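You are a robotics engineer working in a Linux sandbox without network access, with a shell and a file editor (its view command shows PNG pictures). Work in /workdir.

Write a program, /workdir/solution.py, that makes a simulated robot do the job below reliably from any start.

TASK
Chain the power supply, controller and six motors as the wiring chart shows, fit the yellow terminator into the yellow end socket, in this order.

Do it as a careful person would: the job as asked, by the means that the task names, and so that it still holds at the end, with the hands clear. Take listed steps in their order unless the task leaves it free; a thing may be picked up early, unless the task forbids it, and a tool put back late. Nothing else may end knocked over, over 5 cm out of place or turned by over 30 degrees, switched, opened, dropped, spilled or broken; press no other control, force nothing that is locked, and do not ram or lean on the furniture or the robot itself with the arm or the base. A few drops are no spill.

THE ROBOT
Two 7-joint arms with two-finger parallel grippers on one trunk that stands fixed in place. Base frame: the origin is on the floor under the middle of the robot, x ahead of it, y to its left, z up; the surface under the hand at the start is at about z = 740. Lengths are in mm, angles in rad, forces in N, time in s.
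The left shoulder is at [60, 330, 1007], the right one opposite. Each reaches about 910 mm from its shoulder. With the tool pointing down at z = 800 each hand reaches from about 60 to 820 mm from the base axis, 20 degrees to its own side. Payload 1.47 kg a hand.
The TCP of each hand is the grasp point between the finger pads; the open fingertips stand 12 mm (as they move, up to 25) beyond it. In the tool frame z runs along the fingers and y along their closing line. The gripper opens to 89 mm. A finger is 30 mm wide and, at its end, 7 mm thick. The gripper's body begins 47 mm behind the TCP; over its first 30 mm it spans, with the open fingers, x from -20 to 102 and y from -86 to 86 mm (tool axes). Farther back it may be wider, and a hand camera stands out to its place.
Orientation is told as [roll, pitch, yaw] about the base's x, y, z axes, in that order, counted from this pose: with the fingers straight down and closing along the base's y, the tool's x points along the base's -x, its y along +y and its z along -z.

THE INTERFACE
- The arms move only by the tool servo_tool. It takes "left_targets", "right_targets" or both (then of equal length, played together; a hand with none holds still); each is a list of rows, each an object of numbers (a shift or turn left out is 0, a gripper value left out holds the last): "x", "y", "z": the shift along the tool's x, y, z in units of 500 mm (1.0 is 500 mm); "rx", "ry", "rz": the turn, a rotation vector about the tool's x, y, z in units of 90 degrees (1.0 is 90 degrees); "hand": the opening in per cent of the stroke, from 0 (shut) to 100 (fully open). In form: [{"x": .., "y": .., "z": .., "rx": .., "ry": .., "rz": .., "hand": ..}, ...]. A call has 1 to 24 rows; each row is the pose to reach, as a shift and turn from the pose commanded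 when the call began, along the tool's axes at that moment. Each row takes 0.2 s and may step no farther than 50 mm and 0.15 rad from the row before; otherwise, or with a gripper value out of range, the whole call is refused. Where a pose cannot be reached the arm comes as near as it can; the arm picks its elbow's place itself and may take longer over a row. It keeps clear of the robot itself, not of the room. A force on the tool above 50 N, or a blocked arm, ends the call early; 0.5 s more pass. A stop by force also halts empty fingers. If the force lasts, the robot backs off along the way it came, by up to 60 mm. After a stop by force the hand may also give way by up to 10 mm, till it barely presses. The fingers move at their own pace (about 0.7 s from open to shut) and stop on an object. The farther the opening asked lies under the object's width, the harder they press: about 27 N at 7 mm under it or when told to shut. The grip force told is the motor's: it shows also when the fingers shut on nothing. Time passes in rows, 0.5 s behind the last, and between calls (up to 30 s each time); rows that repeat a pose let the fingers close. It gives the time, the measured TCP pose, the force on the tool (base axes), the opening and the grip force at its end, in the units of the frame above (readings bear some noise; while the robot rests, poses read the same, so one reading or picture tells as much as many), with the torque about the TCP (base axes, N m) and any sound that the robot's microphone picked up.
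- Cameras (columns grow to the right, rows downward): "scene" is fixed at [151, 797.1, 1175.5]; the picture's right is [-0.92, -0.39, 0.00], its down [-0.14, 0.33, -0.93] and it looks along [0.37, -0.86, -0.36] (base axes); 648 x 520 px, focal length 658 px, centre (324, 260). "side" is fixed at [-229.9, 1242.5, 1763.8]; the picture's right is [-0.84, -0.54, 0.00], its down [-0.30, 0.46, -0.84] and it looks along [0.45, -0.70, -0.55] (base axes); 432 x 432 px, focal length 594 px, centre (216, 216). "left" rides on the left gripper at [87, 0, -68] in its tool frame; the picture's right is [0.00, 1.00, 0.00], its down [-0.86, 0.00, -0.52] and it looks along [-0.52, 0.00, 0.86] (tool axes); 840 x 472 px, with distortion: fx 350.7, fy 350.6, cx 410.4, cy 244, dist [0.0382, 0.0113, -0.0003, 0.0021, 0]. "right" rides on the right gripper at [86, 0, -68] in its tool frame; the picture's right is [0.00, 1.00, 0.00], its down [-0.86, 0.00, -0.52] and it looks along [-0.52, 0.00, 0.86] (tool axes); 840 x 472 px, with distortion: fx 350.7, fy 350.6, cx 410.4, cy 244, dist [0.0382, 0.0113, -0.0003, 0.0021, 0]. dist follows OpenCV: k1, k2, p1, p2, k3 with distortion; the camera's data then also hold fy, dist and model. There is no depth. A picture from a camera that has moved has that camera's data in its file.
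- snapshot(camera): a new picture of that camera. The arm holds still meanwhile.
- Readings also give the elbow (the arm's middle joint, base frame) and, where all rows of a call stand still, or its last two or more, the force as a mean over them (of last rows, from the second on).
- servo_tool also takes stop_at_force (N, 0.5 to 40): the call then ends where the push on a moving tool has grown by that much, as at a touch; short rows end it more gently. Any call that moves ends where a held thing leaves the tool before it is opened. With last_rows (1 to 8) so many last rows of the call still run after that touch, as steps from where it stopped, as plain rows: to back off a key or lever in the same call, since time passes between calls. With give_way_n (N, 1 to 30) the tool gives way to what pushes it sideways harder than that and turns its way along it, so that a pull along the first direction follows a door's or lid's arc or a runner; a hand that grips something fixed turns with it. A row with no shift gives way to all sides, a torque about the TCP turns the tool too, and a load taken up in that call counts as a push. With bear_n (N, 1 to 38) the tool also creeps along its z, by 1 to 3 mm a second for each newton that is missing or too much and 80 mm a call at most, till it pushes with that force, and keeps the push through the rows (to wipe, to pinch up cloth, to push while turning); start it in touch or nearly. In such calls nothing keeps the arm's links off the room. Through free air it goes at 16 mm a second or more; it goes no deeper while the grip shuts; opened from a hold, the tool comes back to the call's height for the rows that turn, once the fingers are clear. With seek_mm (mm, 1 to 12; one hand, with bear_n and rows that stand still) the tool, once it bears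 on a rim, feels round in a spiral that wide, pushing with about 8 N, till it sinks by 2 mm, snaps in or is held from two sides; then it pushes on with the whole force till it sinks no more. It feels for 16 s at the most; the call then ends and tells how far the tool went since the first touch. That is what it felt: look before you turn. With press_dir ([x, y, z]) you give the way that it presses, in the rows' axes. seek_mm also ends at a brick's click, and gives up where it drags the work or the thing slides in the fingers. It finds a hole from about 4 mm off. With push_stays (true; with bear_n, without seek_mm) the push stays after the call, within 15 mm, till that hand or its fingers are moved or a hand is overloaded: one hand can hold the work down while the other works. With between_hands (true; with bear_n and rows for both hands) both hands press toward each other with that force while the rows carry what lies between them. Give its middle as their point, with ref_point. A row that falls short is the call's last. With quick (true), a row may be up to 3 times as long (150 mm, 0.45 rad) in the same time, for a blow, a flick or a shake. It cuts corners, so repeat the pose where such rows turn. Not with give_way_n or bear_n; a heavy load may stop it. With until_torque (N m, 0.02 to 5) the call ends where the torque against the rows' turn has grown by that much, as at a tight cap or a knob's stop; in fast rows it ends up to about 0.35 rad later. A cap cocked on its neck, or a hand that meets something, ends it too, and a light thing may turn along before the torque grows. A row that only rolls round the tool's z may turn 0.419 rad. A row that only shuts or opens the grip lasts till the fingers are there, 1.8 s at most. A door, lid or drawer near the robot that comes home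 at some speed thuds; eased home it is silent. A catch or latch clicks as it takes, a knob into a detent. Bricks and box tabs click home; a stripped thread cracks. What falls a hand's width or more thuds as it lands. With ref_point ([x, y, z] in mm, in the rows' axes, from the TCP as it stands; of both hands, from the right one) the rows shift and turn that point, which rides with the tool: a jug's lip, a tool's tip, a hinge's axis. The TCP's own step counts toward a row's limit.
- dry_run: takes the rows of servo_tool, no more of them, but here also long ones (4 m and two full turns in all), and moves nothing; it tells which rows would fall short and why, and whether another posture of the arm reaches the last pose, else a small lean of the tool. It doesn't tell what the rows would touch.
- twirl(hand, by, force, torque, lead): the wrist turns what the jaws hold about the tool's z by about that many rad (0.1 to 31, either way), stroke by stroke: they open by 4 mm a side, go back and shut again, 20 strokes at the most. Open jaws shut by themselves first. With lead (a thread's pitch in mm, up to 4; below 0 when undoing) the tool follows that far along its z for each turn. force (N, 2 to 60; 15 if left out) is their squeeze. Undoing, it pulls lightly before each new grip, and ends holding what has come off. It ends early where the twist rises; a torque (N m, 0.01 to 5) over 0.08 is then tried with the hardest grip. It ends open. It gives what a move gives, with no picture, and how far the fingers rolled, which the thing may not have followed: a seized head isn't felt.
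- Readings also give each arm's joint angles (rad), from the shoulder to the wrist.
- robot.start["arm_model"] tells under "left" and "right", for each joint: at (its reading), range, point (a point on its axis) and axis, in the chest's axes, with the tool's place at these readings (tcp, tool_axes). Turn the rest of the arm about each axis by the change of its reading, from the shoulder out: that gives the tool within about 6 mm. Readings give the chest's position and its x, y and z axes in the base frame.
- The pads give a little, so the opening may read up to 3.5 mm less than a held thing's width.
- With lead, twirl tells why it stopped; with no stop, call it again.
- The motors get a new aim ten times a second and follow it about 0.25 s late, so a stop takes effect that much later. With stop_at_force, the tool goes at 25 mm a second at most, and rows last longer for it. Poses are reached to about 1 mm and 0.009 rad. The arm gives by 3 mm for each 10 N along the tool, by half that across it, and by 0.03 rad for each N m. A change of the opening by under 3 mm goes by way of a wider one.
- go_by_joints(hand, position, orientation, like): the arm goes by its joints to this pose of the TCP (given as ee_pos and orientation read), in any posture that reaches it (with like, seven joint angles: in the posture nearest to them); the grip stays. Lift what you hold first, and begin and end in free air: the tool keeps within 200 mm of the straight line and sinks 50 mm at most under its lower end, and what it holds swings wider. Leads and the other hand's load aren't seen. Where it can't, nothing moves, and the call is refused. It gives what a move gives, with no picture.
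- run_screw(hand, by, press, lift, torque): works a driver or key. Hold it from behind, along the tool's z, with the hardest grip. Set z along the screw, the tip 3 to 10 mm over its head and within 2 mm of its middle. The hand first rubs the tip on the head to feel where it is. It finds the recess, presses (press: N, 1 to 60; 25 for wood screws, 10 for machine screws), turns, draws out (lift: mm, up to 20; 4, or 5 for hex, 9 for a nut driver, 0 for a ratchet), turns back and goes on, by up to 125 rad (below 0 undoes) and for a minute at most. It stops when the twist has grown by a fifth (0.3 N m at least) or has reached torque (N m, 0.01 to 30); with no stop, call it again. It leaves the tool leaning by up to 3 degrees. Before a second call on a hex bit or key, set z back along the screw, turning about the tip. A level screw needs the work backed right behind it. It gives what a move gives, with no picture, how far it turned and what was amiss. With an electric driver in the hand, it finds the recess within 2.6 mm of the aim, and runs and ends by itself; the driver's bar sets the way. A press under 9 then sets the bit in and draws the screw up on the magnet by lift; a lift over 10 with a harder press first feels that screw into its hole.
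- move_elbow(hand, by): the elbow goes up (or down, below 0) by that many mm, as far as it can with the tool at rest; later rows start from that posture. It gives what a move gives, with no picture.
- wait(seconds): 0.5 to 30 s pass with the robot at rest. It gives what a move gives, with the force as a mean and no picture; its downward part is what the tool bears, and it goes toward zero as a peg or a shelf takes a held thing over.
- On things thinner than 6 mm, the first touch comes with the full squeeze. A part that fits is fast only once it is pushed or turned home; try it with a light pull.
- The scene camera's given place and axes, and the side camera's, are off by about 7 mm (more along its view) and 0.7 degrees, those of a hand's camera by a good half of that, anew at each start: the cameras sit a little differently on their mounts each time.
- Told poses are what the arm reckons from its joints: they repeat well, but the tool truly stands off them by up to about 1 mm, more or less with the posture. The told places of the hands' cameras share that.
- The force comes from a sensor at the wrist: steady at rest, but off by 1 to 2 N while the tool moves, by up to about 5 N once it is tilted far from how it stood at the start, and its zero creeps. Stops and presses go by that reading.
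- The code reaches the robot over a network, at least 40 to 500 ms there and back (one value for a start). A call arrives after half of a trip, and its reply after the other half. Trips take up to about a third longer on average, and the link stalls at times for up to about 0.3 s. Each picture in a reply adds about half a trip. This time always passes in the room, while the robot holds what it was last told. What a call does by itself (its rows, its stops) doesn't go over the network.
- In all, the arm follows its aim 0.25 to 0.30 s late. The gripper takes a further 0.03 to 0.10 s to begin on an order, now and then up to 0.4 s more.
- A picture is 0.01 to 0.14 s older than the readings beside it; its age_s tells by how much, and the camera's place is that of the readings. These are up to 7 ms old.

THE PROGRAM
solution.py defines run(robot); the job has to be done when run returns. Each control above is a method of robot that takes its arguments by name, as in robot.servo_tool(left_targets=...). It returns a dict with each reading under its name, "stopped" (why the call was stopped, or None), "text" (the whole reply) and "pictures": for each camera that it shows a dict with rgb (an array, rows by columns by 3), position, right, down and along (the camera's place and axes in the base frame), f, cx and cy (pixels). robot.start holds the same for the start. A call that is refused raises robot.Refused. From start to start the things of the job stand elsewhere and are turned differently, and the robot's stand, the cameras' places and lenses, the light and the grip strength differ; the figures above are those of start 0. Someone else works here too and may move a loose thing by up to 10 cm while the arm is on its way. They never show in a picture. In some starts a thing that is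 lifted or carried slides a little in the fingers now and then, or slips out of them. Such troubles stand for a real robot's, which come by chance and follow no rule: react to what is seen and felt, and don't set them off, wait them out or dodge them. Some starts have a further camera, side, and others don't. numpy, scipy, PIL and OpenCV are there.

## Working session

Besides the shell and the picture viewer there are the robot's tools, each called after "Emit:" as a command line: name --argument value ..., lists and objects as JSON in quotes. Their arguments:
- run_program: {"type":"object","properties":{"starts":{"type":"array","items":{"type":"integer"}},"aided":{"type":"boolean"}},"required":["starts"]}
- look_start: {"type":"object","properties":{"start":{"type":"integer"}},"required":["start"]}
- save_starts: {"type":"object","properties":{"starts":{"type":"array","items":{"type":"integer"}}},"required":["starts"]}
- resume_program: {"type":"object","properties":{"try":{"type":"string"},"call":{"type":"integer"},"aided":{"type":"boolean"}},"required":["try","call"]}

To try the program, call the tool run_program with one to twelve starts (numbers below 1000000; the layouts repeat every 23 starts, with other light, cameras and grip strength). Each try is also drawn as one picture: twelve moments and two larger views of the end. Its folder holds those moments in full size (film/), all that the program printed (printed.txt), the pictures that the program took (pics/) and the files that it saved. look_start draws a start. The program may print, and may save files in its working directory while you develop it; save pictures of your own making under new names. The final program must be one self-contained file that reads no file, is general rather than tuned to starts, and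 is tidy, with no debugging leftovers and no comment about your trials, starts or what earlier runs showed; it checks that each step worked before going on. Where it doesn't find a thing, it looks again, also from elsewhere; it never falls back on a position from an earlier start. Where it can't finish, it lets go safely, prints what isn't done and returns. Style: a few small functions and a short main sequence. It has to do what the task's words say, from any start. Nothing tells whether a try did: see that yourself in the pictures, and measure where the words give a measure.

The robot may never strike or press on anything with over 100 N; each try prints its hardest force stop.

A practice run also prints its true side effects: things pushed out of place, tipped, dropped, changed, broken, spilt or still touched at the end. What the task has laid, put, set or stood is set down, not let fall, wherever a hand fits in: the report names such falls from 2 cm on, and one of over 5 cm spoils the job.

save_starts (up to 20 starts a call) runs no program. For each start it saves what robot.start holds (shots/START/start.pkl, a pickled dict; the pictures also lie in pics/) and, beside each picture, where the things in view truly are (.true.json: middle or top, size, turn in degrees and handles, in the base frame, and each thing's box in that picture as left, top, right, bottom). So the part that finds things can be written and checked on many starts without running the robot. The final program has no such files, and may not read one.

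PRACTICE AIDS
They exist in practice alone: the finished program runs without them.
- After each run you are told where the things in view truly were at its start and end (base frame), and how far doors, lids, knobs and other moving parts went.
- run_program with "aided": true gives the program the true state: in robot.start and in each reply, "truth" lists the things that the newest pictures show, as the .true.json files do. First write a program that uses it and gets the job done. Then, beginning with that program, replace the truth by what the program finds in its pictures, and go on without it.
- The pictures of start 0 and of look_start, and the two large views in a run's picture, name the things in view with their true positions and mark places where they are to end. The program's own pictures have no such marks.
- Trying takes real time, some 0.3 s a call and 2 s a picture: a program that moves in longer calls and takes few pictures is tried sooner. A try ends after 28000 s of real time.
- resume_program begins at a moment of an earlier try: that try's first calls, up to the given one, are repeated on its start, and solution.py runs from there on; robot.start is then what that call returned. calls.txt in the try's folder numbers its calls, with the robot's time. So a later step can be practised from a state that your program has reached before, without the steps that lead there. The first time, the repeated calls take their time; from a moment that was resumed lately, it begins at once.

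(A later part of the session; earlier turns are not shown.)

Emit:
run_program --starts '[1,2,3,4,5,6,7,8,9,10]' --aided true

```text
start 1: the program ran to its end; ended at 79 s after 55 calls; force stops 1, the hardest at 50 N; side effects: none; picture: runs/008_start1/film.png
truly, at the start (base frame, mm): red lead middle [479.0, 348.0, 743.0]; red plug middle [384.0, 409.0, 746.0], turned -123.0 degrees; red plug middle [573.0, 286.0, 746.0], turned -123.0 degrees; blue lead middle [488.0, 236.0, 744.0]; blue plug middle [378.0, 255.0, 746.0], turned -100.0 degrees; blue plug middle [598.0, 218.0, 746.0], turned -98.0 degrees; blue lead middle [421.0, 237.0, 743.0]; blue plug middle [311.0, 223.0, 746.0], turned -85.0 degrees; blue plug middle [531.0, 246.0, 746.0], turned -90.0 degrees; blue lead middle [352.0, 147.0, 743.0]; blue plug middle [249.0, 102.0, 746.0], turned -67.0 degrees; blue plug middle [455.0, 190.0, 746.0], turned -67.0 degrees; blue lead middle [340.0, -334.0, 743.0]; blue plug middle [228.0, -341.0, 746.0], turned -87.0 degrees; blue plug middle [451.0, -328.0, 746.0], turned -87.0 degrees; blue lead middle [419.0, -399.0, 744.0]
truly, at the end (base frame, mm): red lead middle [498.0, 406.0, 746.0]; red plug middle [388.0, 405.0, 748.0], turned -150.0 degrees; red plug middle [592.0, 452.0, 748.0], turned 52.0 degrees; blue lead middle [488.0, 235.0, 744.0]; blue plug middle [378.0, 254.0, 746.0], turned -102.0 degrees; blue plug middle [598.0, 218.0, 746.0], turned -97.0 degrees; blue lead middle [420.0, 235.0, 743.0]; blue plug middle [310.0, 223.0, 746.0], turned -84.0 degrees; blue plug middle [531.0, 245.0, 746.0], turned -85.0 degrees; blue lead middle [352.0, 147.0, 743.0]; blue plug middle [249.0, 102.0, 746.0], turned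 -67.0 degrees; blue plug middle [455.0, 190.0, 746.0], turned -67.0 degrees; blue lead middle [340.0, -334.0, 743.0]; blue plug middle [228.0, -341.0, 746.0], turned -87.0 degrees; blue plug middle [451.0, -328.0, 746.0], turned -87.0 degrees; blue lead middle [419.0, -399.0, 744.0]
OFF left [ 0.8   0.68 -3.3 ] [-0.   -0.    0.01] []
0 grip t11 w 21.9 26.9 [ 0.12 -0.69 28.2 ] -123.0 91
0 lift t13 w 21.9 27.1 [ 0.57 -0.55 28.6 ] -123.0 91
0 carry t19 w 21.9 27.0 [-0.63 -0.59 28.2 ] -123.0 91
0 carry t25 w 21.9 27.5 [ 0.09 -0.22 28.1 ] -123.0 91
OFF left [ 1.09  1.68 -2.7 ] [-0.01  0.   -0.  ] []
STOP stopped in row 3 (left hand): the force on the tool passed its limit at 50 N (the readings are from after the stop); the commanded pose is now the measured one []
1 grip t36 w 21.9 28.3 [ 0.56 -0.58 29.  ] -108.0 92
1 lift t38 w 21.9 28.0 [ 0.83 -0.17 28.5 ] -108.0 91
1 carry t43 w 21.9 27.5 [ 0.97 -0.38 28.2 ] -108.0 91
1 carry t49 w 21.9 28.0 [ 0.43 -0.3  28.6 ] -108.0 91
OFF left [ 0.73  1.03 -3.4 ] [-0.01  0.    0.  ] []
OFF left [-0.02  1.24 -3.2 ] [-0.  0.  0.] []
2 grip t59 w 21.9 27.1 [ 0.28 -1.09 28.5 ] -103.0 91
2 lift t61 w 21.9 27.5 [-0.15 -0.66 27.4 ] -103.0 91
2 carry t67 w 21.9 26.7 [ 0.57 -0.63 28.6 ] -103.0 91
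2 carry t73 w 21.9 26.2 [ 0.52 -0.41 27.8 ] -103.0 91
OFF left [ 0.79  1.66 -2.6 ] [-0.01  0.01  0.01] []

start 2: the program ran to its end; ended at 94 s after 57 calls; force stops 2, the hardest at 50 N; side effects: none; picture: runs/008_start2/film.png
truly, at the start (base frame, mm): red lead middle [571.0, 428.0, 743.0]; red plug middle [458.0, 429.0, 746.0], turned -91.0 degrees; red plug middle [683.0, 427.0, 746.0], turned -91.0 degrees; blue lead middle [495.0, 383.0, 743.0]; blue plug middle [384.0, 386.0, 746.0], turned -92.0 degrees; blue plug middle [607.0, 379.0, 746.0], turned -92.0 degrees; blue lead middle [393.0, 340.0, 743.0]; blue plug middle [281.0, 349.0, 746.0], turned -95.0 degrees; blue plug middle [504.0, 330.0, 746.0], turned -95.0 degrees; blue lead middle [395.0, 252.0, 743.0]; blue plug middle [284.0, 246.0, 746.0], turned -87.0 degrees; blue plug middle [506.0, 257.0, 746.0], turned -87.0 degrees; blue lead middle [400.0, -212.0, 743.0]; blue plug middle [288.0, -221.0, 746.0], turned -85.0 degrees; blue plug middle [511.0, -203.0, 746.0], turned -85.0 degrees; blue lead middle [473.0, -299.0, 743.0]
truly, at the end (base frame, mm): red lead middle [567.0, 438.0, 744.0]; red plug middle [458.0, 429.0, 747.0], turned -79.0 degrees; red plug middle [652.0, 391.0, 746.0], turned -151.0 degrees; blue lead middle [495.0, 383.0, 743.0]; blue plug middle [384.0, 386.0, 746.0], turned -92.0 degrees; blue plug middle [607.0, 379.0, 746.0], turned -92.0 degrees; blue lead middle [393.0, 340.0, 743.0]; blue plug middle [281.0, 349.0, 746.0], turned -95.0 degrees; blue plug middle [504.0, 330.0, 746.0], turned -95.0 degrees; blue lead middle [395.0, 252.0, 743.0]; blue plug middle [284.0, 246.0, 746.0], turned -87.0 degrees; blue plug middle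 [506.0, 257.0, 746.0], turned -87.0 degrees; blue lead middle [400.0, -212.0, 743.0]; blue plug middle [288.0, -221.0, 746.0], turned -85.0 degrees; blue plug middle [511.0, -203.0, 746.0], turned -85.0 degrees; blue lead middle [473.0, -299.0, 743.0]
OFF left [ 0.13  1.8  -3.4 ] [-0.  0.  0.] []
0 grip t13 w 22.1 27.6 [ 0.82 -1.22 28.99] -90.0 92
0 lift t16 w 22.1 27.4 [-0.06 -0.84 28.6 ] -91.0 92
0 carry t22 w 22.1 27.7 [ 0.24 -0.65 28.4 ] -91.0 92
0 carry t28 w 22.1 27.4 [ 1.13 -1.27 29.  ] -91.0 92
STOP stopped in row 4 (left hand): the force on the tool passed its limit at 50 N (the readings are from after the stop); the commanded pose is now the measured one []
OFF left [-0.6 -1.3 -3.6] [ 0. -0. -0.] []
1 grip t45 w 22.1 28.2 [ 0.76  1.04 28.69] -90.0 91
1 lift t47 w 22.1 28.2 [ 0.6   0.04 28.4 ] -90.0 91
1 carry t53 w 22.1 27.8 [ 0.6   0.84 28.2 ] -90.0 91
1 carry t60 w 22.1 28.5 [ 0.7   0.14 28.4 ] -90.0 91
OFF left [-0.1 -2.5 -3.1] [ 0.01 -0.    0.  ] []
OFF left [-0.17 -1.7  -3.2 ] [ 0. -0.  0.] []
2 grip t71 w 22.1 28.1 [ 0.43  0.85 28.69] -89.0 92
2 lift t73 w 22.1 28.0 [ 0.08  0.27 28.3 ] -89.0 92
2 carry t80 w 22.1 28.0 [ 0.68  0.21 28.9 ] -89.0 92
2 carry t86 w 22.1 28.0 [ 0.5   1.11 29.5 ] -89.0 92
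STOP stopped in row 4 (left hand): the force on the tool passed its limit at 50 N (the readings are from after the stop); the commanded pose is now the measured one []

start 3: the program ran to its end; ended at 70 s after 56 calls; force stops 1, the hardest at 50 N; side effects: none; picture: runs/008_start3/film.png
truly, at the start (base frame, mm): red lead middle [482.0, 391.0, 743.0]; red plug middle [384.0, 336.0, 746.0], turned -61.0 degrees; red plug middle [580.0, 445.0, 746.0], turned -61.0 degrees; blue lead middle [611.0, 406.0, 743.0]; blue plug middle [504.0, 378.0, 746.0], turned -75.0 degrees; blue plug middle [719.0, 434.0, 746.0], turned -75.0 degrees; blue lead middle [592.0, 332.0, 743.0]; blue plug middle [481.0, 331.0, 746.0], turned -90.0 degrees; blue plug middle [704.0, 334.0, 746.0], turned -89.0 degrees; blue lead middle [460.0, 305.0, 744.0]; blue plug middle [353.0, 273.0, 746.0], turned -74.0 degrees; blue plug middle [565.0, 344.0, 746.0], turned -64.0 degrees; blue lead middle [505.0, -177.0, 743.0]; blue plug middle [394.0, -182.0, 746.0], turned -88.0 degrees; blue plug middle [617.0, -174.0, 746.0], turned -88.0 degrees; blue lead middle [554.0, -243.0, 743.0]
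truly, at the end (base frame, mm): red lead middle [410.0, 451.0, 746.0]; red plug middle [373.0, 347.0, 748.0], turned -121.0 degrees; red plug middle [483.0, 531.0, 748.0], turned 91.0 degrees; blue lead middle [594.0, 411.0, 743.0]; blue plug middle [484.0, 391.0, 746.0], turned -77.0 degrees; blue plug middle [704.0, 430.0, 746.0], turned -79.0 degrees; blue lead middle [592.0, 332.0, 743.0]; blue plug middle [481.0, 327.0, 746.0], turned -86.0 degrees; blue plug middle [704.0, 334.0, 746.0], turned -89.0 degrees; blue lead middle [460.0, 305.0, 744.0]; blue plug middle [353.0, 273.0, 746.0], turned -74.0 degrees; blue plug middle [566.0, 341.0, 746.0], turned -67.0 degrees; blue lead middle [505.0, -177.0, 743.0]; blue plug middle [394.0, -182.0, 746.0], turned -88.0 degrees; blue plug middle [617.0, -174.0, 746.0], turned -88.0 degrees; blue lead middle [554.0, -243.0, 743.0]
OFF left [ 0.44 -2.04 -3.  ] [-0. -0. -0.] []
0 grip t7 w 22.1 26.0 [-0.42  0.79 28.4 ] -61.0 91
0 lift t9 w 22.1 25.9 [-0.24  0.12 27.8 ] -61.0 92
0 carry t15 w 22.1 26.5 [-0.24  1.15 28.3 ] -61.0 92
0 carry t20 w 22.1 26.5 [-0.37  0.16 28.5 ] -61.0 91
STOP stopped in row 4 (left hand): the force on the tool passed its limit at 50 N (the readings are from after the stop); the commanded pose is now the measured one []
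MOVED {'name': 'red plug', 'centre': [373.0, 347.0, 749.0], 'size': [16.0, 12.0, 39.0], 'yaw': -39.0, 'tilt': 90, 'foot_top_z': [740.0, 758.0]} {'name': 'red plug', 'centre': [371.0, 348.0, 748.0], 'size': [16.0, 12.0, 39.0], 'yaw': -83.0, 'tilt': 90, 'foot_top_z': [740.0, 756.0]}
1 grip t31 w 11.9 27.0 [ 0.46  0.32 21.4 ] 111.0 92
1 lift t33 w 11.9 27.0 [ 0.38 -0.74 20.7 ] 110.0 92
1 carry t38 w 11.9 27.0 [ 0.05 -0.44 21.1 ] 110.0 92
1 carry t43 w 11.9 27.4 [ 0.83 -0.24 21.  ] 108.0 92
2 grip t52 w 11.9 27.0 [-0.3  -0.07 22.5 ] -86.0 88
2 lift t54 w 11.9 27.3 [-0.37 -0.38 22.5 ] -85.0 88
2 carry t60 w 11.9 27.0 [-0.15 -0.66 22.5 ] -84.0 88
2 carry t65 w 11.9 26.9 [ 0.32 -0.22 21.5 ] -85.0 88

start 4: the program ran to its end; ended at 91 s after 56 calls; force stops 1, the hardest at 50 N; side effects: none; picture: runs/008_start4/film.png
truly, at the start (base frame, mm): red lead middle [542.0, 313.0, 743.0]; red plug middle [437.0, 355.0, 746.0], turned -112.0 degrees; red plug middle [646.0, 270.0, 746.0], turned -112.0 degrees; blue lead middle [513.0, 203.0, 743.0]; blue plug middle [403.0, 187.0, 746.0], turned -82.0 degrees; blue plug middle [624.0, 218.0, 746.0], turned -82.0 degrees; blue lead middle [394.0, 289.0, 743.0]; blue plug middle [289.0, 328.0, 746.0], turned -110.0 degrees; blue plug middle [498.0, 250.0, 746.0], turned -110.0 degrees; blue lead middle [398.0, 217.0, 743.0]; blue plug middle [287.0, 227.0, 746.0], turned -96.0 degrees; blue plug middle [509.0, 206.0, 749.0], turned -96.0 degrees; blue lead middle [522.0, -283.0, 745.0]; blue plug middle [410.0, -280.0, 747.0], turned -89.0 degrees; blue plug middle [633.0, -292.0, 746.0], turned -94.0 degrees; blue lead middle [401.0, -270.0, 743.0]
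truly, at the end (base frame, mm): red lead middle [538.0, 355.0, 744.0]; red plug middle [427.0, 361.0, 746.0], turned -100.0 degrees; red plug middle [649.0, 371.0, 746.0], turned -74.0 degrees; blue lead middle [513.0, 203.0, 743.0]; blue plug middle [403.0, 187.0, 746.0], turned -82.0 degrees; blue plug middle [624.0, 218.0, 746.0], turned -82.0 degrees; blue lead middle [394.0, 289.0, 743.0]; blue plug middle [289.0, 328.0, 746.0], turned -110.0 degrees; blue plug middle [498.0, 250.0, 746.0], turned -110.0 degrees; blue lead middle [398.0, 217.0, 743.0]; blue plug middle [287.0, 227.0, 746.0], turned -96.0 degrees; blue plug middle [509.0, 206.0, 749.0], turned -96.0 degrees; blue lead middle [522.0, -283.0, 745.0]; blue plug middle [410.0, -280.0, 747.0], turned -89.0 degrees; blue plug middle [633.0, -292.0, 746.0], turned -94.0 degrees; blue lead middle [401.0, -270.0, 743.0]
OFF left [-0.16  0.93 -3.6 ] [-0.  0.  0.] []
0 grip t13 w 22.1 28.1 [-0.24 -1.47 28.69] -112.0 91
0 lift t15 w 22.1 27.6 [-0.   -0.51 28.8 ] -112.0 91
0 carry t22 w 22.1 27.8 [-0.45 -0.57 29.  ] -112.0 91
0 carry t28 w 22.1 27.6 [-0.47 -0.89 29.4 ] -112.0 91
OFF left [ 0.56  1.93 -3.2 ] [-0.01  0.    0.  ] []
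OFF left [-0.12  0.89 -3.3 ] [ 0. -0.  0.] []
1 grip t40 w 22.1 26.9 [ 0.78 -0.54 28.6 ] -109.0 91
1 lift t43 w 22.1 26.3 [ 0.38 -0.75 28.1 ] -109.0 91
1 carry t50 w 22.1 26.8 [ 0.41 -0.97 28.31] -109.0 91
1 carry t56 w 22.1 27.0 [ 0.4  -1.03 29.  ] -109.0 91
STOP stopped in row 4 (left hand): the force on the tool passed its limit at 50 N (the readings are from after the stop); the commanded pose is now the measured one []
OFF left [ 1.    1.78 -3.6 ] [0. 0. 0.] []
2 grip t68 w 22.1 28.1 [-1.06 -1.2  28.8 ] -107.0 92
2 lift t70 w 22.1 28.0 [-0.53 -0.93 28.2 ] -108.0 92
2 carry t76 w 21.6 27.6 [-0.41 -0.92 30.7 ] -108.0 91
2 carry t83 w 21.6 28.0 [-0.76 -0.13 30.2 ] -108.0 91
OFF left [ 1.52  3.4  -4.8 ] [-0.01  0.    0.  ] []

start 5: the program ran to its end; ended at 81 s after 55 calls; force stops 0; side effects: none; picture: runs/008_start5/film.png
truly, at the start (base frame, mm): red lead middle [610.0, 415.0, 743.0]; red plug middle [498.0, 403.0, 746.0], turned -84.0 degrees; red plug middle [722.0, 425.0, 746.0], turned -84.0 degrees; blue lead middle [682.0, 347.0, 743.0]; blue plug middle [571.0, 339.0, 746.0], turned -86.0 degrees; blue plug middle [793.0, 355.0, 746.0], turned -86.0 degrees; blue lead middle [579.0, 264.0, 743.0]; blue plug middle [468.0, 278.0, 746.0], turned -97.0 degrees; blue plug middle [690.0, 249.0, 746.0], turned -97.0 degrees; blue lead middle [581.0, 186.0, 743.0]; blue plug middle [470.0, 171.0, 746.0], turned -82.0 degrees; blue plug middle [691.0, 201.0, 746.0], turned -82.0 degrees; blue lead middle [685.0, -294.0, 743.0]; blue plug middle [581.0, -256.0, 746.0], turned -110.0 degrees; blue plug middle [790.0, -332.0, 746.0], turned -110.0 degrees; blue lead middle [550.0, -312.0, 743.0]
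truly, at the end (base frame, mm): red lead middle [577.0, 408.0, 768.0]; red plug middle [499.0, 405.0, 752.0], turned -86.0 degrees; red plug middle [541.0, 424.0, 747.0], turned -102.0 degrees; blue lead middle [682.0, 345.0, 743.0]; blue plug middle [571.0, 339.0, 746.0], turned -87.0 degrees; blue plug middle [794.0, 354.0, 746.0], turned -83.0 degrees; blue lead middle [579.0, 264.0, 743.0]; blue plug middle [468.0, 278.0, 746.0], turned -97.0 degrees; blue plug middle [690.0, 249.0, 746.0], turned -97.0 degrees; blue lead middle [581.0, 186.0, 743.0]; blue plug middle [470.0, 171.0, 746.0], turned -82.0 degrees; blue plug middle [691.0, 201.0, 746.0], turned -82.0 degrees; blue lead middle [685.0, -294.0, 743.0]; blue plug middle [581.0, -256.0, 746.0], turned -110.0 degrees; blue plug middle [790.0, -332.0, 746.0], turned -110.0 degrees; blue lead middle [550.0, -312.0, 743.0]
OFF left [ 0.7  -0.93 -3.1 ] [ 0.  0. -0.] []
0 grip t9 w 22.1 27.9 [-1.4   0.15 28.4 ] -84.0 91
0 lift t12 w 22.1 27.8 [-1.71  0.95 28.1 ] -84.0 92
0 carry t18 w 22.1 27.8 [-1.02  0.12 28.2 ] -84.0 92
0 carry t24 w 22.1 27.9 [-1.1   0.01 27.4 ] -84.0 92
OFF left [-0.34 -2.55 -3.1 ] [ 0.01 -0.   -0.  ] []
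OFF left [-0.3  -1.17 -3.2 ] [0. 0. 0.] []
1 grip t34 w 22.1 26.4 [ 0.25  0.7  28.5 ] -80.0 91
1 lift t36 w 22.1 27.0 [ 0.06 -0.11 27.8 ] -80.0 91
1 carry t42 w 22.1 26.7 [ 0.87  1.07 28.3 ] -80.0 91
1 carry t48 w 22.1 26.8 [ 0.11  0.64 28.9 ] -80.0 91
OFF left [-0.83 -0.45 -3.2 ] [0. 0. 0.] []
OFF left [ 0.59 -2.04 -3.1 ] [ 0.  0. -0.] []
2 grip t59 w 22.1 27.0 [-1.2   0.59 28.6 ] -82.0 91
2 lift t61 w 22.1 27.2 [-0.58  0.52 28.3 ] -82.0 91
2 carry t67 w 22.1 26.5 [-0.37  0.51 28.  ] -82.0 91
2 carry t73 w 22.1 26.7 [-1.44  0.99 28.  ] -82.0 91
OFF left [-0.78 -0.92 -3.2 ] [ 0.01 -0.   -0.  ] []

start 6: the program ran to its end; ended at 82 s after 55 calls; force stops 1, the hardest at 50 N; side effects: bus power a is still touched; bus power is still touched; picture: runs/008_start6/film.png
truly, at the start (base frame, mm): red lead middle [500.0, 427.0, 743.0]; red plug middle [389.0, 409.0, 746.0], turned -81.0 degrees; red plug middle [611.0, 444.0, 746.0], turned -81.0 degrees; blue lead middle [625.0, 412.0, 743.0]; blue plug middle [516.0, 389.0, 746.0], turned -79.0 degrees; blue plug middle [734.0, 433.0, 746.0], turned -79.0 degrees; blue lead middle [614.0, 315.0, 743.0]; blue plug middle [517.0, 260.0, 746.0], turned -60.0 degrees; blue plug middle [716.0, 359.0, 746.0], turned -71.0 degrees; blue lead middle [532.0, 284.0, 743.0]; blue plug middle [432.0, 335.0, 746.0], turned -116.0 degrees; blue plug middle [630.0, 232.0, 746.0], turned -117.0 degrees; blue lead middle [680.0, -179.0, 743.0]; blue plug middle [573.0, -210.0, 746.0], turned -74.0 degrees; blue plug middle [787.0, -150.0, 746.0], turned -74.0 degrees; blue lead middle [572.0, -257.0, 744.0]
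truly, at the end (base frame, mm): red lead middle [487.0, 415.0, 810.0]; red plug middle [390.0, 409.0, 845.0], turned -80.0 degrees; red plug middle [501.0, 442.0, 749.0], turned -133.0 degrees; blue lead middle [626.0, 406.0, 743.0]; blue plug middle [517.0, 387.0, 746.0], turned -85.0 degrees; blue plug middle [735.0, 433.0, 746.0], turned -75.0 degrees; blue lead middle [614.0, 315.0, 743.0]; blue plug middle [517.0, 260.0, 746.0], turned -60.0 degrees; blue plug middle [716.0, 359.0, 746.0], turned -71.0 degrees; blue lead middle [532.0, 284.0, 743.0]; blue plug middle [432.0, 335.0, 746.0], turned -116.0 degrees; blue plug middle [630.0, 232.0, 746.0], turned -117.0 degrees; blue lead middle [680.0, -179.0, 743.0]; blue plug middle [573.0, -210.0, 746.0], turned -74.0 degrees; blue plug middle [787.0, -150.0, 746.0], turned -74.0 degrees; blue lead middle [572.0, -257.0, 744.0]
0 grip t9 w 22.1 22.9 [-0.05  0.32 28.1 ] -81.0 91
0 lift t11 w 22.1 22.4 [-0.06  0.03 28.  ] -81.0 91
0 carry t17 w 22.1 23.2 [-0.03  0.34 28.2 ] -81.0 91
0 carry t23 w 22.1 23.1 [-0.04 -0.07 27.3 ] -81.0 91
STOP stopped in row 4 (left hand): the force on the tool passed its limit at 50 N (the readings are from after the stop); the commanded pose is now the measured one []
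OFF left [ 1.08 -0.93 -2.7 ] [-0.01 -0.    0.01] []
1 grip t34 w 38.9 22.6 [-1.22 -0.43 23.5 ] -80.0 94
1 lift t36 w 38.9 22.8 [-0.69  0.06 23.5 ] -80.0 94
1 carry t42 w 38.9 22.9 [-0.66 -0.75 23.7 ] -80.0 94
1 carry t48 w 38.9 23.2 [-0.29 -1.09 24.2 ] -80.0 94
2 grip t59 w 38.9 22.7 [-1.01 -0.56 23.7 ] -80.0 94
2 lift t61 w 38.9 22.7 [ 0.  -0.7 23.9] -80.0 94
2 carry t68 w 38.9 22.6 [-1.05 -0.77 24.  ] -80.0 94
2 carry t74 w 38.9 23.0 [-0.39 -0.48 23.8 ] -80.0 94

start 7: the program ran to its end; ended at 77 s after 56 calls; force stops 1, the hardest at 50 N; side effects: none; picture: runs/008_start7/film.png
truly, at the start (base frame, mm): red lead middle [536.0, 356.0, 744.0]; red plug middle [431.0, 398.0, 746.0], turned -113.0 degrees; red plug middle [639.0, 312.0, 746.0], turned -114.0 degrees; blue lead middle [564.0, 331.0, 743.0]; blue plug middle [458.0, 297.0, 746.0], turned -73.0 degrees; blue plug middle [670.0, 365.0, 746.0], turned -72.0 degrees; blue lead middle [489.0, 280.0, 743.0]; blue plug middle [380.0, 301.0, 746.0], turned -102.0 degrees; blue plug middle [599.0, 260.0, 746.0], turned -101.0 degrees; blue lead middle [542.0, 204.0, 743.0]; blue plug middle [431.0, 192.0, 746.0], turned -84.0 degrees; blue plug middle [653.0, 215.0, 746.0], turned -84.0 degrees; blue lead middle [458.0, -253.0, 743.0]; blue plug middle [348.0, -239.0, 746.0], turned -97.0 degrees; blue plug middle [569.0, -267.0, 746.0], turned -97.0 degrees; blue lead middle [535.0, -318.0, 743.0]
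truly, at the end (base frame, mm): red lead middle [542.0, 370.0, 744.0]; red plug middle [434.0, 400.0, 746.0], turned -108.0 degrees; red plug middle [653.0, 347.0, 746.0], turned -98.0 degrees; blue lead middle [563.0, 338.0, 743.0]; blue plug middle [460.0, 298.0, 746.0], turned -67.0 degrees; blue plug middle [670.0, 367.0, 746.0], turned -79.0 degrees; blue lead middle [489.0, 280.0, 743.0]; blue plug middle [380.0, 301.0, 746.0], turned -102.0 degrees; blue plug middle [599.0, 260.0, 746.0], turned -101.0 degrees; blue lead middle [542.0, 204.0, 743.0]; blue plug middle [431.0, 192.0, 746.0], turned -84.0 degrees; blue plug middle [653.0, 215.0, 746.0], turned -84.0 degrees; blue lead middle [458.0, -253.0, 743.0]; blue plug middle [348.0, -239.0, 746.0], turned -97.0 degrees; blue plug middle [569.0, -267.0, 746.0], turned -97.0 degrees; blue lead middle [535.0, -318.0, 743.0]
STOP stopped in row 3 (left hand): the force on the tool passed its limit at 50 N (the readings are from after the stop); the commanded pose is now the measured one []
0 grip t12 w 22.0 21.4 [ 1.68 -0.44 29.09] -113.0 90
0 lift t14 w 22.0 20.8 [ 1.24 -0.08 29.11] -113.0 90
0 carry t19 w 22.0 21.0 [ 0.73 -0.52 29.  ] -113.0 90
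0 carry t25 w 22.0 20.9 [ 0.91 -1.36 28.91] -113.0 90
OFF left [ 0.85  1.49 -3.4 ] [-0.    0.01 -0.  ] []
OFF left [ 0.63  0.71 -3.2 ] [-0.    0.01 -0.  ] []
1 grip t34 w 22.0 21.0 [-0.94 -0.83 28.6 ] -113.0 91
1 lift t36 w 22.0 21.0 [-1.24 -0.98 28.29] -113.0 91
1 carry t42 w 22.0 21.1 [-1.   -0.43 27.8 ] -113.0 91
1 carry t48 w 22.0 21.0 [-1.2  -0.89 28.79] -113.0 91
OFF left [ 0.56  1.83 -2.8 ] [-0.01  0.01 -0.  ] []
OFF left [ 0.5   0.98 -3.2 ] [-0.  0.  0.] []
2 grip t58 w 22.0 21.5 [-0.08 -1.05 28.39] -112.0 91
2 lift t60 w 22.0 20.9 [-0.15 -0.97 29.1 ] -112.0 91
2 carry t66 w 22.0 20.7 [-0.09 -0.72 28.2 ] -112.0 91
2 carry t72 w 22.0 21.2 [ 0.03 -1.01 27.9 ] -112.0 91
OFF left [ 1.08  2.15 -2.9 ] [-0.01  0.01 -0.  ] []

start 8: the program ran to its end; ended at 80 s after 57 calls; force stops 1, the hardest at 50 N; side effects: none; picture: runs/008_start8/film.png
truly, at the start (base frame, mm): red lead middle [442.0, 375.0, 743.0]; red plug middle [333.0, 400.0, 746.0], turned -103.0 degrees; red plug middle [552.0, 351.0, 746.0], turned -103.0 degrees; blue lead middle [447.0, 272.0, 743.0]; blue plug middle [337.0, 254.0, 746.0], turned -81.0 degrees; blue plug middle [557.0, 290.0, 746.0], turned -81.0 degrees; blue lead middle [541.0, 302.0, 743.0]; blue plug middle [430.0, 290.0, 746.0], turned -84.0 degrees; blue plug middle [652.0, 314.0, 746.0], turned -84.0 degrees; blue lead middle [568.0, 244.0, 743.0]; blue plug middle [457.0, 234.0, 746.0], turned -85.0 degrees; blue plug middle [679.0, 254.0, 746.0], turned -85.0 degrees; blue lead middle [447.0, -215.0, 743.0]; blue plug middle [336.0, -209.0, 746.0], turned -93.0 degrees; blue plug middle [559.0, -218.0, 746.0], turned -89.0 degrees; blue lead middle [537.0, -289.0, 743.0]
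truly, at the end (base frame, mm): red lead middle [447.0, 414.0, 745.0]; red plug middle [336.0, 403.0, 747.0], turned -82.0 degrees; red plug middle [558.0, 407.0, 746.0], turned -101.0 degrees; blue lead middle [447.0, 272.0, 743.0]; blue plug middle [337.0, 254.0, 746.0], turned -81.0 degrees; blue plug middle [558.0, 290.0, 746.0], turned -80.0 degrees; blue lead middle [539.0, 297.0, 743.0]; blue plug middle [429.0, 277.0, 746.0], turned -80.0 degrees; blue plug middle [649.0, 314.0, 746.0], turned -82.0 degrees; blue lead middle [568.0, 244.0, 743.0]; blue plug middle [457.0, 234.0, 746.0], turned -85.0 degrees; blue plug middle [679.0, 254.0, 746.0], turned -85.0 degrees; blue lead middle [447.0, -215.0, 743.0]; blue plug middle [336.0, -209.0, 746.0], turned -93.0 degrees; blue plug middle [559.0, -218.0, 746.0], turned -89.0 degrees; blue lead middle [537.0, -289.0, 743.0]
OFF left [ 0.54  1.   -3.3 ] [-0. -0. -0.] []
0 grip t12 w 21.9 27.1 [-0.85 -1.1  28.69] -103.0 91
0 lift t13 w 21.9 27.6 [-1.63 -1.26 28.9 ] -103.0 91
0 carry t19 w 21.9 27.6 [-0.77 -0.64 28.2 ] -103.0 91
0 carry t25 w 21.9 27.7 [-1.25 -0.53 28.3 ] -103.0 91
STOP stopped in row 4 (left hand): the force on the tool passed its limit at 50 N (the readings are from after the stop); the commanded pose is now the measured one []
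OFF left [ 0.54  2.54 -3.2 ] [ 0. -0.  0.] []
1 grip t33 w 21.9 27.1 [-0.51 -1.04 28.5 ] -102.0 91
1 lift t35 w 21.9 27.3 [-1.03 -0.36 28.31] -102.0 91
1 carry t40 w 21.9 26.8 [-0.62 -1.17 28.5 ] -102.0 91
1 carry t46 w 21.9 27.5 [-0.83 -1.22 28.6 ] -102.0 91
OFF left [ 1.19  0.77 -3.1 ] [-0.  0. -0.] []
OFF left [ 0.15 -2.5  -3.3 ] [-0.  0.  0.] []
2 grip t61 w 21.9 27.9 [-0.05  1.27 28.5 ] -82.0 91
2 lift t63 w 21.9 26.4 [ 0.51  1.04 28.5 ] -82.0 91
2 carry t68 w 21.9 27.4 [-0.05  1.47 29.2 ] -82.0 91
2 carry t74 w 21.9 27.5 [ 0.67  1.37 28.5 ] -82.0 91
OFF left [-0.28 -3.07 -3.1 ] [0.01 0.   0.  ] []

start 9: the program ran to its end; ended at 79 s after 55 calls; force stops 1, the hardest at 50 N; side effects: none; picture: runs/008_start9/film.png
truly, at the start (base frame, mm): red lead middle [563.0, 338.0, 743.0]; red plug middle [451.0, 324.0, 746.0], turned -83.0 degrees; red plug middle [674.0, 352.0, 746.0], turned -83.0 degrees; blue lead middle [507.0, 296.0, 743.0]; blue plug middle [398.0, 270.0, 746.0], turned -77.0 degrees; blue plug middle [615.0, 321.0, 746.0], turned -77.0 degrees; blue lead middle [533.0, 217.0, 743.0]; blue plug middle [426.0, 188.0, 746.0], turned -75.0 degrees; blue plug middle [641.0, 246.0, 746.0], turned -75.0 degrees; blue lead middle [441.0, 142.0, 743.0]; blue plug middle [330.0, 135.0, 746.0], turned -86.0 degrees; blue plug middle [552.0, 149.0, 746.0], turned -86.0 degrees; blue lead middle [404.0, -269.0, 743.0]; blue plug middle [296.0, -246.0, 746.0], turned -111.0 degrees; blue plug middle [515.0, -278.0, 746.0], turned -94.0 degrees; blue lead middle [530.0, -333.0, 743.0]
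truly, at the end (base frame, mm): red lead middle [524.0, 375.0, 747.0]; red plug middle [443.0, 339.0, 749.0], turned -31.0 degrees; red plug middle [555.0, 310.0, 751.0], turned 117.0 degrees; blue lead middle [508.0, 291.0, 743.0]; blue plug middle [398.0, 270.0, 746.0], turned -78.0 degrees; blue plug middle [616.0, 321.0, 746.0], turned -70.0 degrees; blue lead middle [531.0, 226.0, 743.0]; blue plug middle [426.0, 189.0, 746.0], turned -70.0 degrees; blue plug middle [639.0, 247.0, 746.0], turned -87.0 degrees; blue lead middle [441.0, 142.0, 743.0]; blue plug middle [330.0, 135.0, 746.0], turned -86.0 degrees; blue plug middle [552.0, 149.0, 746.0], turned -86.0 degrees; blue lead middle [404.0, -269.0, 743.0]; blue plug middle [296.0, -246.0, 746.0], turned -111.0 degrees; blue plug middle [515.0, -278.0, 746.0], turned -94.0 degrees; blue lead middle [530.0, -333.0, 743.0]
OFF left [-0.01 -0.71 -3.1 ] [0. 0. 0.] []
0 grip t8 w 22.0 27.5 [-0.1   1.08 28.39] -83.0 91
0 lift t10 w 22.0 27.6 [-0.29  0.66 28.  ] -83.0 91
0 carry t15 w 22.0 28.0 [-0.83  0.2  28.3 ] -83.0 91
0 carry t21 w 22.0 28.5 [-0.99  0.63 28.3 ] -83.0 91
OFF left [-0.02 -1.51 -3.  ] [0.01 0.   0.  ] []
OFF left [ 0.15 -1.09 -3.2 ] [ 0.  0. -0.] []
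1 grip t33 w 22.0 27.0 [-0.21  1.21 28.5 ] -77.0 91
1 lift t35 w 22.0 27.2 [-0.41 -0.11 28.4 ] -77.0 92
1 carry t41 w 22.0 26.9 [-0.34  1.35 28.61] -77.0 92
1 carry t47 w 22.0 27.2 [-0.26  0.13 28.7 ] -77.0 92
OFF left [ 0.46 -1.54 -3.1 ] [ 0.01  0.   -0.  ] []
OFF left [ 0.93 -1.67 -2.9 ] [-0.  0.  0.] []
2 grip t57 w 22.0 27.2 [-0.81  1.01 28.59] -67.0 91
2 lift t59 w 22.0 27.8 [-0.54  0.57 28.2 ] -67.0 92
2 carry t65 w 22.0 27.4 [-1.09  0.79 28.8 ] -67.0 92
2 carry t71 w 22.0 27.8 [-1.05  0.7  28.6 ] -67.0 92
STOP stopped in row 4 (left hand): the force on the tool passed its limit at 50 N (the readings are from after the stop); the commanded pose is now the measured one []

start 10: the program ran to its end; ended at 111 s after 57 calls; force stops 0; side effects: none; picture: runs/008_start10/film.png
truly, at the start (base frame, mm): red lead middle [462.0, 407.0, 743.0]; red plug middle [352.0, 428.0, 746.0], turned -101.0 degrees; red plug middle [573.0, 386.0, 746.0], turned -101.0 degrees; blue lead middle [580.0, 451.0, 743.0]; blue plug middle [474.0, 485.0, 746.0], turned -108.0 degrees; blue plug middle [686.0, 416.0, 746.0], turned -108.0 degrees; blue lead middle [542.0, 347.0, 743.0]; blue plug middle [441.0, 303.0, 746.0], turned -60.0 degrees; blue plug middle [650.0, 363.0, 746.0], turned -92.0 degrees; blue lead middle [482.0, 356.0, 744.0]; blue plug middle [375.0, 386.0, 746.0], turned -99.0 degrees; blue plug middle [582.0, 308.0, 746.0], turned -120.0 degrees; blue lead middle [436.0, -171.0, 743.0]; blue plug middle [328.0, -196.0, 746.0], turned -77.0 degrees; blue plug middle [545.0, -145.0, 746.0], turned -77.0 degrees; blue lead middle [514.0, -183.0, 743.0]
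truly, at the end (base frame, mm): red lead middle [464.0, 420.0, 746.0]; red plug middle [357.0, 432.0, 748.0], turned -89.0 degrees; red plug middle [561.0, 373.0, 746.0], turned -119.0 degrees; blue lead middle [580.0, 451.0, 743.0]; blue plug middle [474.0, 485.0, 746.0], turned -108.0 degrees; blue plug middle [686.0, 416.0, 746.0], turned -108.0 degrees; blue lead middle [546.0, 338.0, 743.0]; blue plug middle [441.0, 303.0, 746.0], turned -66.0 degrees; blue plug middle [655.0, 363.0, 746.0], turned -77.0 degrees; blue lead middle [481.0, 353.0, 744.0]; blue plug middle [375.0, 386.0, 746.0], turned -101.0 degrees; blue plug middle [582.0, 307.0, 746.0], turned -117.0 degrees; blue lead middle [436.0, -171.0, 743.0]; blue plug middle [328.0, -196.0, 746.0], turned -77.0 degrees; blue plug middle [545.0, -145.0, 746.0], turned -77.0 degrees; blue lead middle [514.0, -183.0, 743.0]
OFF left [-0.34  1.39 -2.7 ] [0. 0. 0.] []
0 grip t14 w 22.0 27.5 [ 0.25  1.   28.5 ] -101.0 92
0 lift t17 w 22.0 28.2 [-0.02 -0.2  28.3 ] -101.0 92
0 carry t24 w 22.0 27.9 [ 0.08 -0.28 28.5 ] -101.0 92
0 carry t31 w 22.0 28.2 [-0.11 -0.24 28.3 ] -101.0 92
OFF left [ 0.35  0.75 -3.1 ] [-0.01  0.    0.  ] []
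1 grip t53 w 22.0 27.5 [-0.99 -1.01 28.1 ] -87.0 91
1 lift t56 w 22.0 27.3 [-1.43 -0.33 27.9 ] -87.0 91
1 carry t62 w 22.0 27.9 [-1.23 -0.37 27.4 ] -87.0 91
1 carry t70 w 22.0 27.6 [-1.07  0.49 28.1 ] -87.0 91
2 grip t84 w 22.0 26.3 [-1.14 -0.08 28.  ] -86.0 91
2 lift t87 w 22.0 26.3 [-1.23  0.36 27.3 ] -86.0 91
2 carry t94 w 22.0 26.3 [-1.09  0.57 27.3 ] -86.0 91
2 carry t101 w 22.0 26.3 [-1.87  0.37 28.9 ] -86.0 91
OFF left [ 0.75 -2.15 -2.4 ] [0.01 0.   0.  ] []
```

```bash
cd /workdir/runs; for d in $(ls | tail -10); do echo == $d; awk '/MOVED|STOP|heard|OFF|Error/{print substr($0,1,330); next} {k=$7 $8 $9 $10; if ($2=="grip") printf "\n"; printf "%s | ", substr($0,index($0,"w"))}' $d/printed.txt | sed 's/  */ /g'; echo; done
```

```text
== 008_start1
OFF left [ 0.8 0.68 -3.3 ] [-0. -0. 0.01] []

w 21.9 26.9 [ 0.12 -0.69 28.2 ] -123.0 91 | w 21.9 27.1 [ 0.57 -0.55 28.6 ] -123.0 91 | w 21.9 27.0 [-0.63 -0.59 28.2 ] -123.0 91 | w 21.9 27.5 [ 0.09 -0.22 28.1 ] -123.0 91 | OFF left [ 1.09 1.68 -2.7 ] [-0.01 0. -0. ] []
STOP stopped in row 3 (left hand): the force on the tool passed its limit at 50 N (the readings are from after the stop); the commanded pose is now the measured one []

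w 21.9 28.3 [ 0.56 -0.58 29. ] -108.0 92 | w 21.9 28.0 [ 0.83 -0.17 28.5 ] -108.0 91 | w 21.9 27.5 [ 0.97 -0.38 28.2 ] -108.0 91 | w 21.9 28.0 [ 0.43 -0.3 28.6 ] -108.0 91 | OFF left [ 0.73 1.03 -3.4 ] [-0.01 0. 0. ] []
OFF left [-0.02 1.24 -3.2 ] [-0. 0. 0.] []

w 21.9 27.1 [ 0.28 -1.09 28.5 ] -103.0 91 | w 21.9 27.5 [-0.15 -0.66 27.4 ] -103.0 91 | w 21.9 26.7 [ 0.57 -0.63 28.6 ] -103.0 91 | w 21.9 26.2 [ 0.52 -0.41 27.8 ] -103.0 91 | OFF left [ 0.79 1.66 -2.6 ] [-0.01 0.01 0.01] []

== 008_start10
OFF left [-0.34 1.39 -2.7 ] [0. 0. 0.] []

w 22.0 27.5 [ 0.25 1. 28.5 ] -101.0 92 | w 22.0 28.2 [-0.02 -0.2 28.3 ] -101.0 92 | w 22.0 27.9 [ 0.08 -0.28 28.5 ] -101.0 92 | w 22.0 28.2 [-0.11 -0.24 28.3 ] -101.0 92 | OFF left [ 0.35 0.75 -3.1 ] [-0.01 0. 0. ] []

w 22.0 27.5 [-0.99 -1.01 28.1 ] -87.0 91 | w 22.0 27.3 [-1.43 -0.33 27.9 ] -87.0 91 | w 22.0 27.9 [-1.23 -0.37 27.4 ] -87.0 91 | w 22.0 27.6 [-1.07 0.49 28.1 ] -87.0 91 | 
w 22.0 26.3 [-1.14 -0.08 28. ] -86.0 91 | w 22.0 26.3 [-1.23 0.36 27.3 ] -86.0 91 | w 22.0 26.3 [-1.09 0.57 27.3 ] -86.0 91 | w 22.0 26.3 [-1.87 0.37 28.9 ] -86.0 91 | OFF left [ 0.75 -2.15 -2.4 ] [0.01 0. 0. ] []

== 008_start2
OFF left [ 0.13 1.8 -3.4 ] [-0. 0. 0.] []

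w 22.1 27.6 [ 0.82 -1.22 28.99] -90.0 92 | w 22.1 27.4 [-0.06 -0.84 28.6 ] -91.0 92 | w 22.1 27.7 [ 0.24 -0.65 28.4 ] -91.0 92 | w 22.1 27.4 [ 1.13 -1.27 29. ] -91.0 92 | STOP stopped in row 4 (left hand): the force on the tool passed its limit at 50 N (the readings are from after the stop); the commanded pose is now the measured one []
OFF left [-0.6 -1.3 -3.6] [ 0. -0. -0.] []

w 22.1 28.2 [ 0.76 1.04 28.69] -90.0 91 | w 22.1 28.2 [ 0.6 0.04 28.4 ] -90.0 91 | w 22.1 27.8 [ 0.6 0.84 28.2 ] -90.0 91 | w 22.1 28.5 [ 0.7 0.14 28.4 ] -90.0 91 | OFF left [-0.1 -2.5 -3.1] [ 0.01 -0. 0. ] []
OFF left [-0.17 -1.7 -3.2 ] [ 0. -0. 0.] []

w 22.1 28.1 [ 0.43 0.85 28.69] -89.0 92 | w 22.1 28.0 [ 0.08 0.27 28.3 ] -89.0 92 | w 22.1 28.0 [ 0.68 0.21 28.9 ] -89.0 92 | w 22.1 28.0 [ 0.5 1.11 29.5 ] -89.0 92 | STOP stopped in row 4 (left hand): the force on the tool passed its limit at 50 N (the readings are from after the stop); the commanded pose is now the measured one []

== 008_start3
OFF left [ 0.44 -2.04 -3. ] [-0. -0. -0.] []

w 22.1 26.0 [-0.42 0.79 28.4 ] -61.0 91 | w 22.1 25.9 [-0.24 0.12 27.8 ] -61.0 92 | w 22.1 26.5 [-0.24 1.15 28.3 ] -61.0 92 | w 22.1 26.5 [-0.37 0.16 28.5 ] -61.0 91 | STOP stopped in row 4 (left hand): the force on the tool passed its limit at 50 N (the readings are from after the stop); the commanded pose is now the measured one []
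MOVED {'name': 'red plug', 'centre': [373.0, 347.0, 749.0], 'size': [16.0, 12.0, 39.0], 'yaw': -39.0, 'tilt': 90, 'foot_top_z': [740.0, 758.0]} {'name': 'red plug', 'centre': [371.0, 348.0, 748.0], 'size': [16.0, 12.0, 39.0], 'yaw': -83.0, 'tilt': 90, 'foot_top_z': [740.0, 756.0]}

w 11.9 27.0 [ 0.46 0.32 21.4 ] 111.0 92 | w 11.9 27.0 [ 0.38 -0.74 20.7 ] 110.0 92 | w 11.9 27.0 [ 0.05 -0.44 21.1 ] 110.0 92 | w 11.9 27.4 [ 0.83 -0.24 21. ] 108.0 92 | 
w 11.9 27.0 [-0.3 -0.07 22.5 ] -86.0 88 | w 11.9 27.3 [-0.37 -0.38 22.5 ] -85.0 88 | w 11.9 27.0 [-0.15 -0.66 22.5 ] -84.0 88 | w 11.9 26.9 [ 0.32 -0.22 21.5 ] -85.0 88 | 
== 008_start4
OFF left [-0.16 0.93 -3.6 ] [-0. 0. 0.] []

w 22.1 28.1 [-0.24 -1.47 28.69] -112.0 91 | w 22.1 27.6 [-0. -0.51 28.8 ] -112.0 91 | w 22.1 27.8 [-0.45 -0.57 29. ] -112.0 91 | w 22.1 27.6 [-0.47 -0.89 29.4 ] -112.0 91 | OFF left [ 0.56 1.93 -3.2 ] [-0.01 0. 0. ] []
OFF left [-0.12 0.89 -3.3 ] [ 0. -0. 0.] []

w 22.1 26.9 [ 0.78 -0.54 28.6 ] -109.0 91 | w 22.1 26.3 [ 0.38 -0.75 28.1 ] -109.0 91 | w 22.1 26.8 [ 0.41 -0.97 28.31] -109.0 91 | w 22.1 27.0 [ 0.4 -1.03 29. ] -109.0 91 | STOP stopped in row 4 (left hand): the force on the tool passed its limit at 50 N (the readings are from after the stop); the commanded pose is now the measured one []
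OFF left [ 1. 1.78 -3.6 ] [0. 0. 0.] []

w 22.1 28.1 [-1.06 -1.2 28.8 ] -107.0 92 | w 22.1 28.0 [-0.53 -0.93 28.2 ] -108.0 92 | w 21.6 27.6 [-0.41 -0.92 30.7 ] -108.0 91 | w 21.6 28.0 [-0.76 -0.13 30.2 ] -108.0 91 | OFF left [ 1.52 3.4 -4.8 ] [-0.01 0. 0. ] []

== 008_start5
OFF left [ 0.7 -0.93 -3.1 ] [ 0. 0. -0.] []

w 22.1 27.9 [-1.4 0.15 28.4 ] -84.0 91 | w 22.1 27.8 [-1.71 0.95 28.1 ] -84.0 92 | w 22.1 27.8 [-1.02 0.12 28.2 ] -84.0 92 | w 22.1 27.9 [-1.1 0.01 27.4 ] -84.0 92 | OFF left [-0.34 -2.55 -3.1 ] [ 0.01 -0. -0. ] []
OFF left [-0.3 -1.17 -3.2 ] [0. 0. 0.] []

w 22.1 26.4 [ 0.25 0.7 28.5 ] -80.0 91 | w 22.1 27.0 [ 0.06 -0.11 27.8 ] -80.0 91 | w 22.1 26.7 [ 0.87 1.07 28.3 ] -80.0 91 | w 22.1 26.8 [ 0.11 0.64 28.9 ] -80.0 91 | OFF left [-0.83 -0.45 -3.2 ] [0. 0. 0.] []
OFF left [ 0.59 -2.04 -3.1 ] [ 0. 0. -0.] []

w 22.1 27.0 [-1.2 0.59 28.6 ] -82.0 91 | w 22.1 27.2 [-0.58 0.52 28.3 ] -82.0 91 | w 22.1 26.5 [-0.37 0.51 28. ] -82.0 91 | w 22.1 26.7 [-1.44 0.99 28. ] -82.0 91 | OFF left [-0.78 -0.92 -3.2 ] [ 0.01 -0. -0. ] []

== 008_start6

w 22.1 22.9 [-0.05 0.32 28.1 ] -81.0 91 | w 22.1 22.4 [-0.06 0.03 28. ] -81.0 91 | w 22.1 23.2 [-0.03 0.34 28.2 ] -81.0 91 | w 22.1 23.1 [-0.04 -0.07 27.3 ] -81.0 91 | STOP stopped in row 4 (left hand): the force on the tool passed its limit at 50 N (the readings are from after the stop); the commanded pose is now the measured one []
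OFF left [ 1.08 -0.93 -2.7 ] [-0.01 -0. 0.01] []

w 38.9 22.6 [-1.22 -0.43 23.5 ] -80.0 94 | w 38.9 22.8 [-0.69 0.06 23.5 ] -80.0 94 | w 38.9 22.9 [-0.66 -0.75 23.7 ] -80.0 94 | w 38.9 23.2 [-0.29 -1.09 24.2 ] -80.0 94 | 
w 38.9 22.7 [-1.01 -0.56 23.7 ] -80.0 94 | w 38.9 22.7 [ 0. -0.7 23.9] -80.0 94 | w 38.9 22.6 [-1.05 -0.77 24. ] -80.0 94 | w 38.9 23.0 [-0.39 -0.48 23.8 ] -80.0 94 | 
== 008_start7
STOP stopped in row 3 (left hand): the force on the tool passed its limit at 50 N (the readings are from after the stop); the commanded pose is now the measured one []

w 22.0 21.4 [ 1.68 -0.44 29.09] -113.0 90 | w 22.0 20.8 [ 1.24 -0.08 29.11] -113.0 90 | w 22.0 21.0 [ 0.73 -0.52 29. ] -113.0 90 | w 22.0 20.9 [ 0.91 -1.36 28.91] -113.0 90 | OFF left [ 0.85 1.49 -3.4 ] [-0. 0.01 -0. ] []
OFF left [ 0.63 0.71 -3.2 ] [-0. 0.01 -0. ] []

w 22.0 21.0 [-0.94 -0.83 28.6 ] -113.0 91 | w 22.0 21.0 [-1.24 -0.98 28.29] -113.0 91 | w 22.0 21.1 [-1. -0.43 27.8 ] -113.0 91 | w 22.0 21.0 [-1.2 -0.89 28.79] -113.0 91 | OFF left [ 0.56 1.83 -2.8 ] [-0.01 0.01 -0. ] []
OFF left [ 0.5 0.98 -3.2 ] [-0. 0. 0.] []

w 22.0 21.5 [-0.08 -1.05 28.39] -112.0 91 | w 22.0 20.9 [-0.15 -0.97 29.1 ] -112.0 91 | w 22.0 20.7 [-0.09 -0.72 28.2 ] -112.0 91 | w 22.0 21.2 [ 0.03 -1.01 27.9 ] -112.0 91 | OFF left [ 1.08 2.15 -2.9 ] [-0.01 0.01 -0. ] []

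== 008_start8
OFF left [ 0.54 1. -3.3 ] [-0. -0. -0.] []

w 21.9 27.1 [-0.85 -1.1 28.69] -103.0 91 | w 21.9 27.6 [-1.63 -1.26 28.9 ] -103.0 91 | w 21.9 27.6 [-0.77 -0.64 28.2 ] -103.0 91 | w 21.9 27.7 [-1.25 -0.53 28.3 ] -103.0 91 | STOP stopped in row 4 (left hand): the force on the tool passed its limit at 50 N (the readings are from after the stop); the commanded pose is now the measured one []
OFF left [ 0.54 2.54 -3.2 ] [ 0. -0. 0.] []

w 21.9 27.1 [-0.51 -1.04 28.5 ] -102.0 91 | w 21.9 27.3 [-1.03 -0.36 28.31] -102.0 91 | w 21.9 26.8 [-0.62 -1.17 28.5 ] -102.0 91 | w 21.9 27.5 [-0.83 -1.22 28.6 ] -102.0 91 | OFF left [ 1.19 0.77 -3.1 ] [-0. 0. -0.] []
OFF left [ 0.15 -2.5 -3.3 ] [-0. 0. 0.] []

w 21.9 27.9 [-0.05 1.27 28.5 ] -82.0 91 | w 21.9 26.4 [ 0.51 1.04 28.5 ] -82.0 91 | w 21.9 27.4 [-0.05 1.47 29.2 ] -82.0 91 | w 21.9 27.5 [ 0.67 1.37 28.5 ] -82.0 91 | OFF left [-0.28 -3.07 -3.1 ] [0.01 0. 0. ] []

== 008_start9
OFF left [-0.01 -0.71 -3.1 ] [0. 0. 0.] []

w 22.0 27.5 [-0.1 1.08 28.39] -83.0 91 | w 22.0 27.6 [-0.29 0.66 28. ] -83.0 91 | w 22.0 28.0 [-0.83 0.2 28.3 ] -83.0 91 | w 22.0 28.5 [-0.99 0.63 28.3 ] -83.0 91 | OFF left [-0.02 -1.51 -3. ] [0.01 0. 0. ] []
OFF left [ 0.15 -1.09 -3.2 ] [ 0. 0. -0.] []

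w 22.0 27.0 [-0.21 1.21 28.5 ] -77.0 91 | w 22.0 27.2 [-0.41 -0.11 28.4 ] -77.0 92 | w 22.0 26.9 [-0.34 1.35 28.61] -77.0 92 | w 22.0 27.2 [-0.26 0.13 28.7 ] -77.0 92 | OFF left [ 0.46 -1.54 -3.1 ] [ 0.01 0. -0. ] []
OFF left [ 0.93 -1.67 -2.9 ] [-0. 0. 0.] []

w 22.0 27.2 [-0.81 1.01 28.59] -67.0 91 | w 22.0 27.8 [-0.54 0.57 28.2 ] -67.0 92 | w 22.0 27.4 [-1.09 0.79 28.8 ] -67.0 92 | w 22.0 27.8 [-1.05 0.7 28.6 ] -67.0 92 | STOP stopped in row 4 (left hand): the force on the tool passed its limit at 50 N (the readings are from after the stop); the commanded pose is now the measured one []
```

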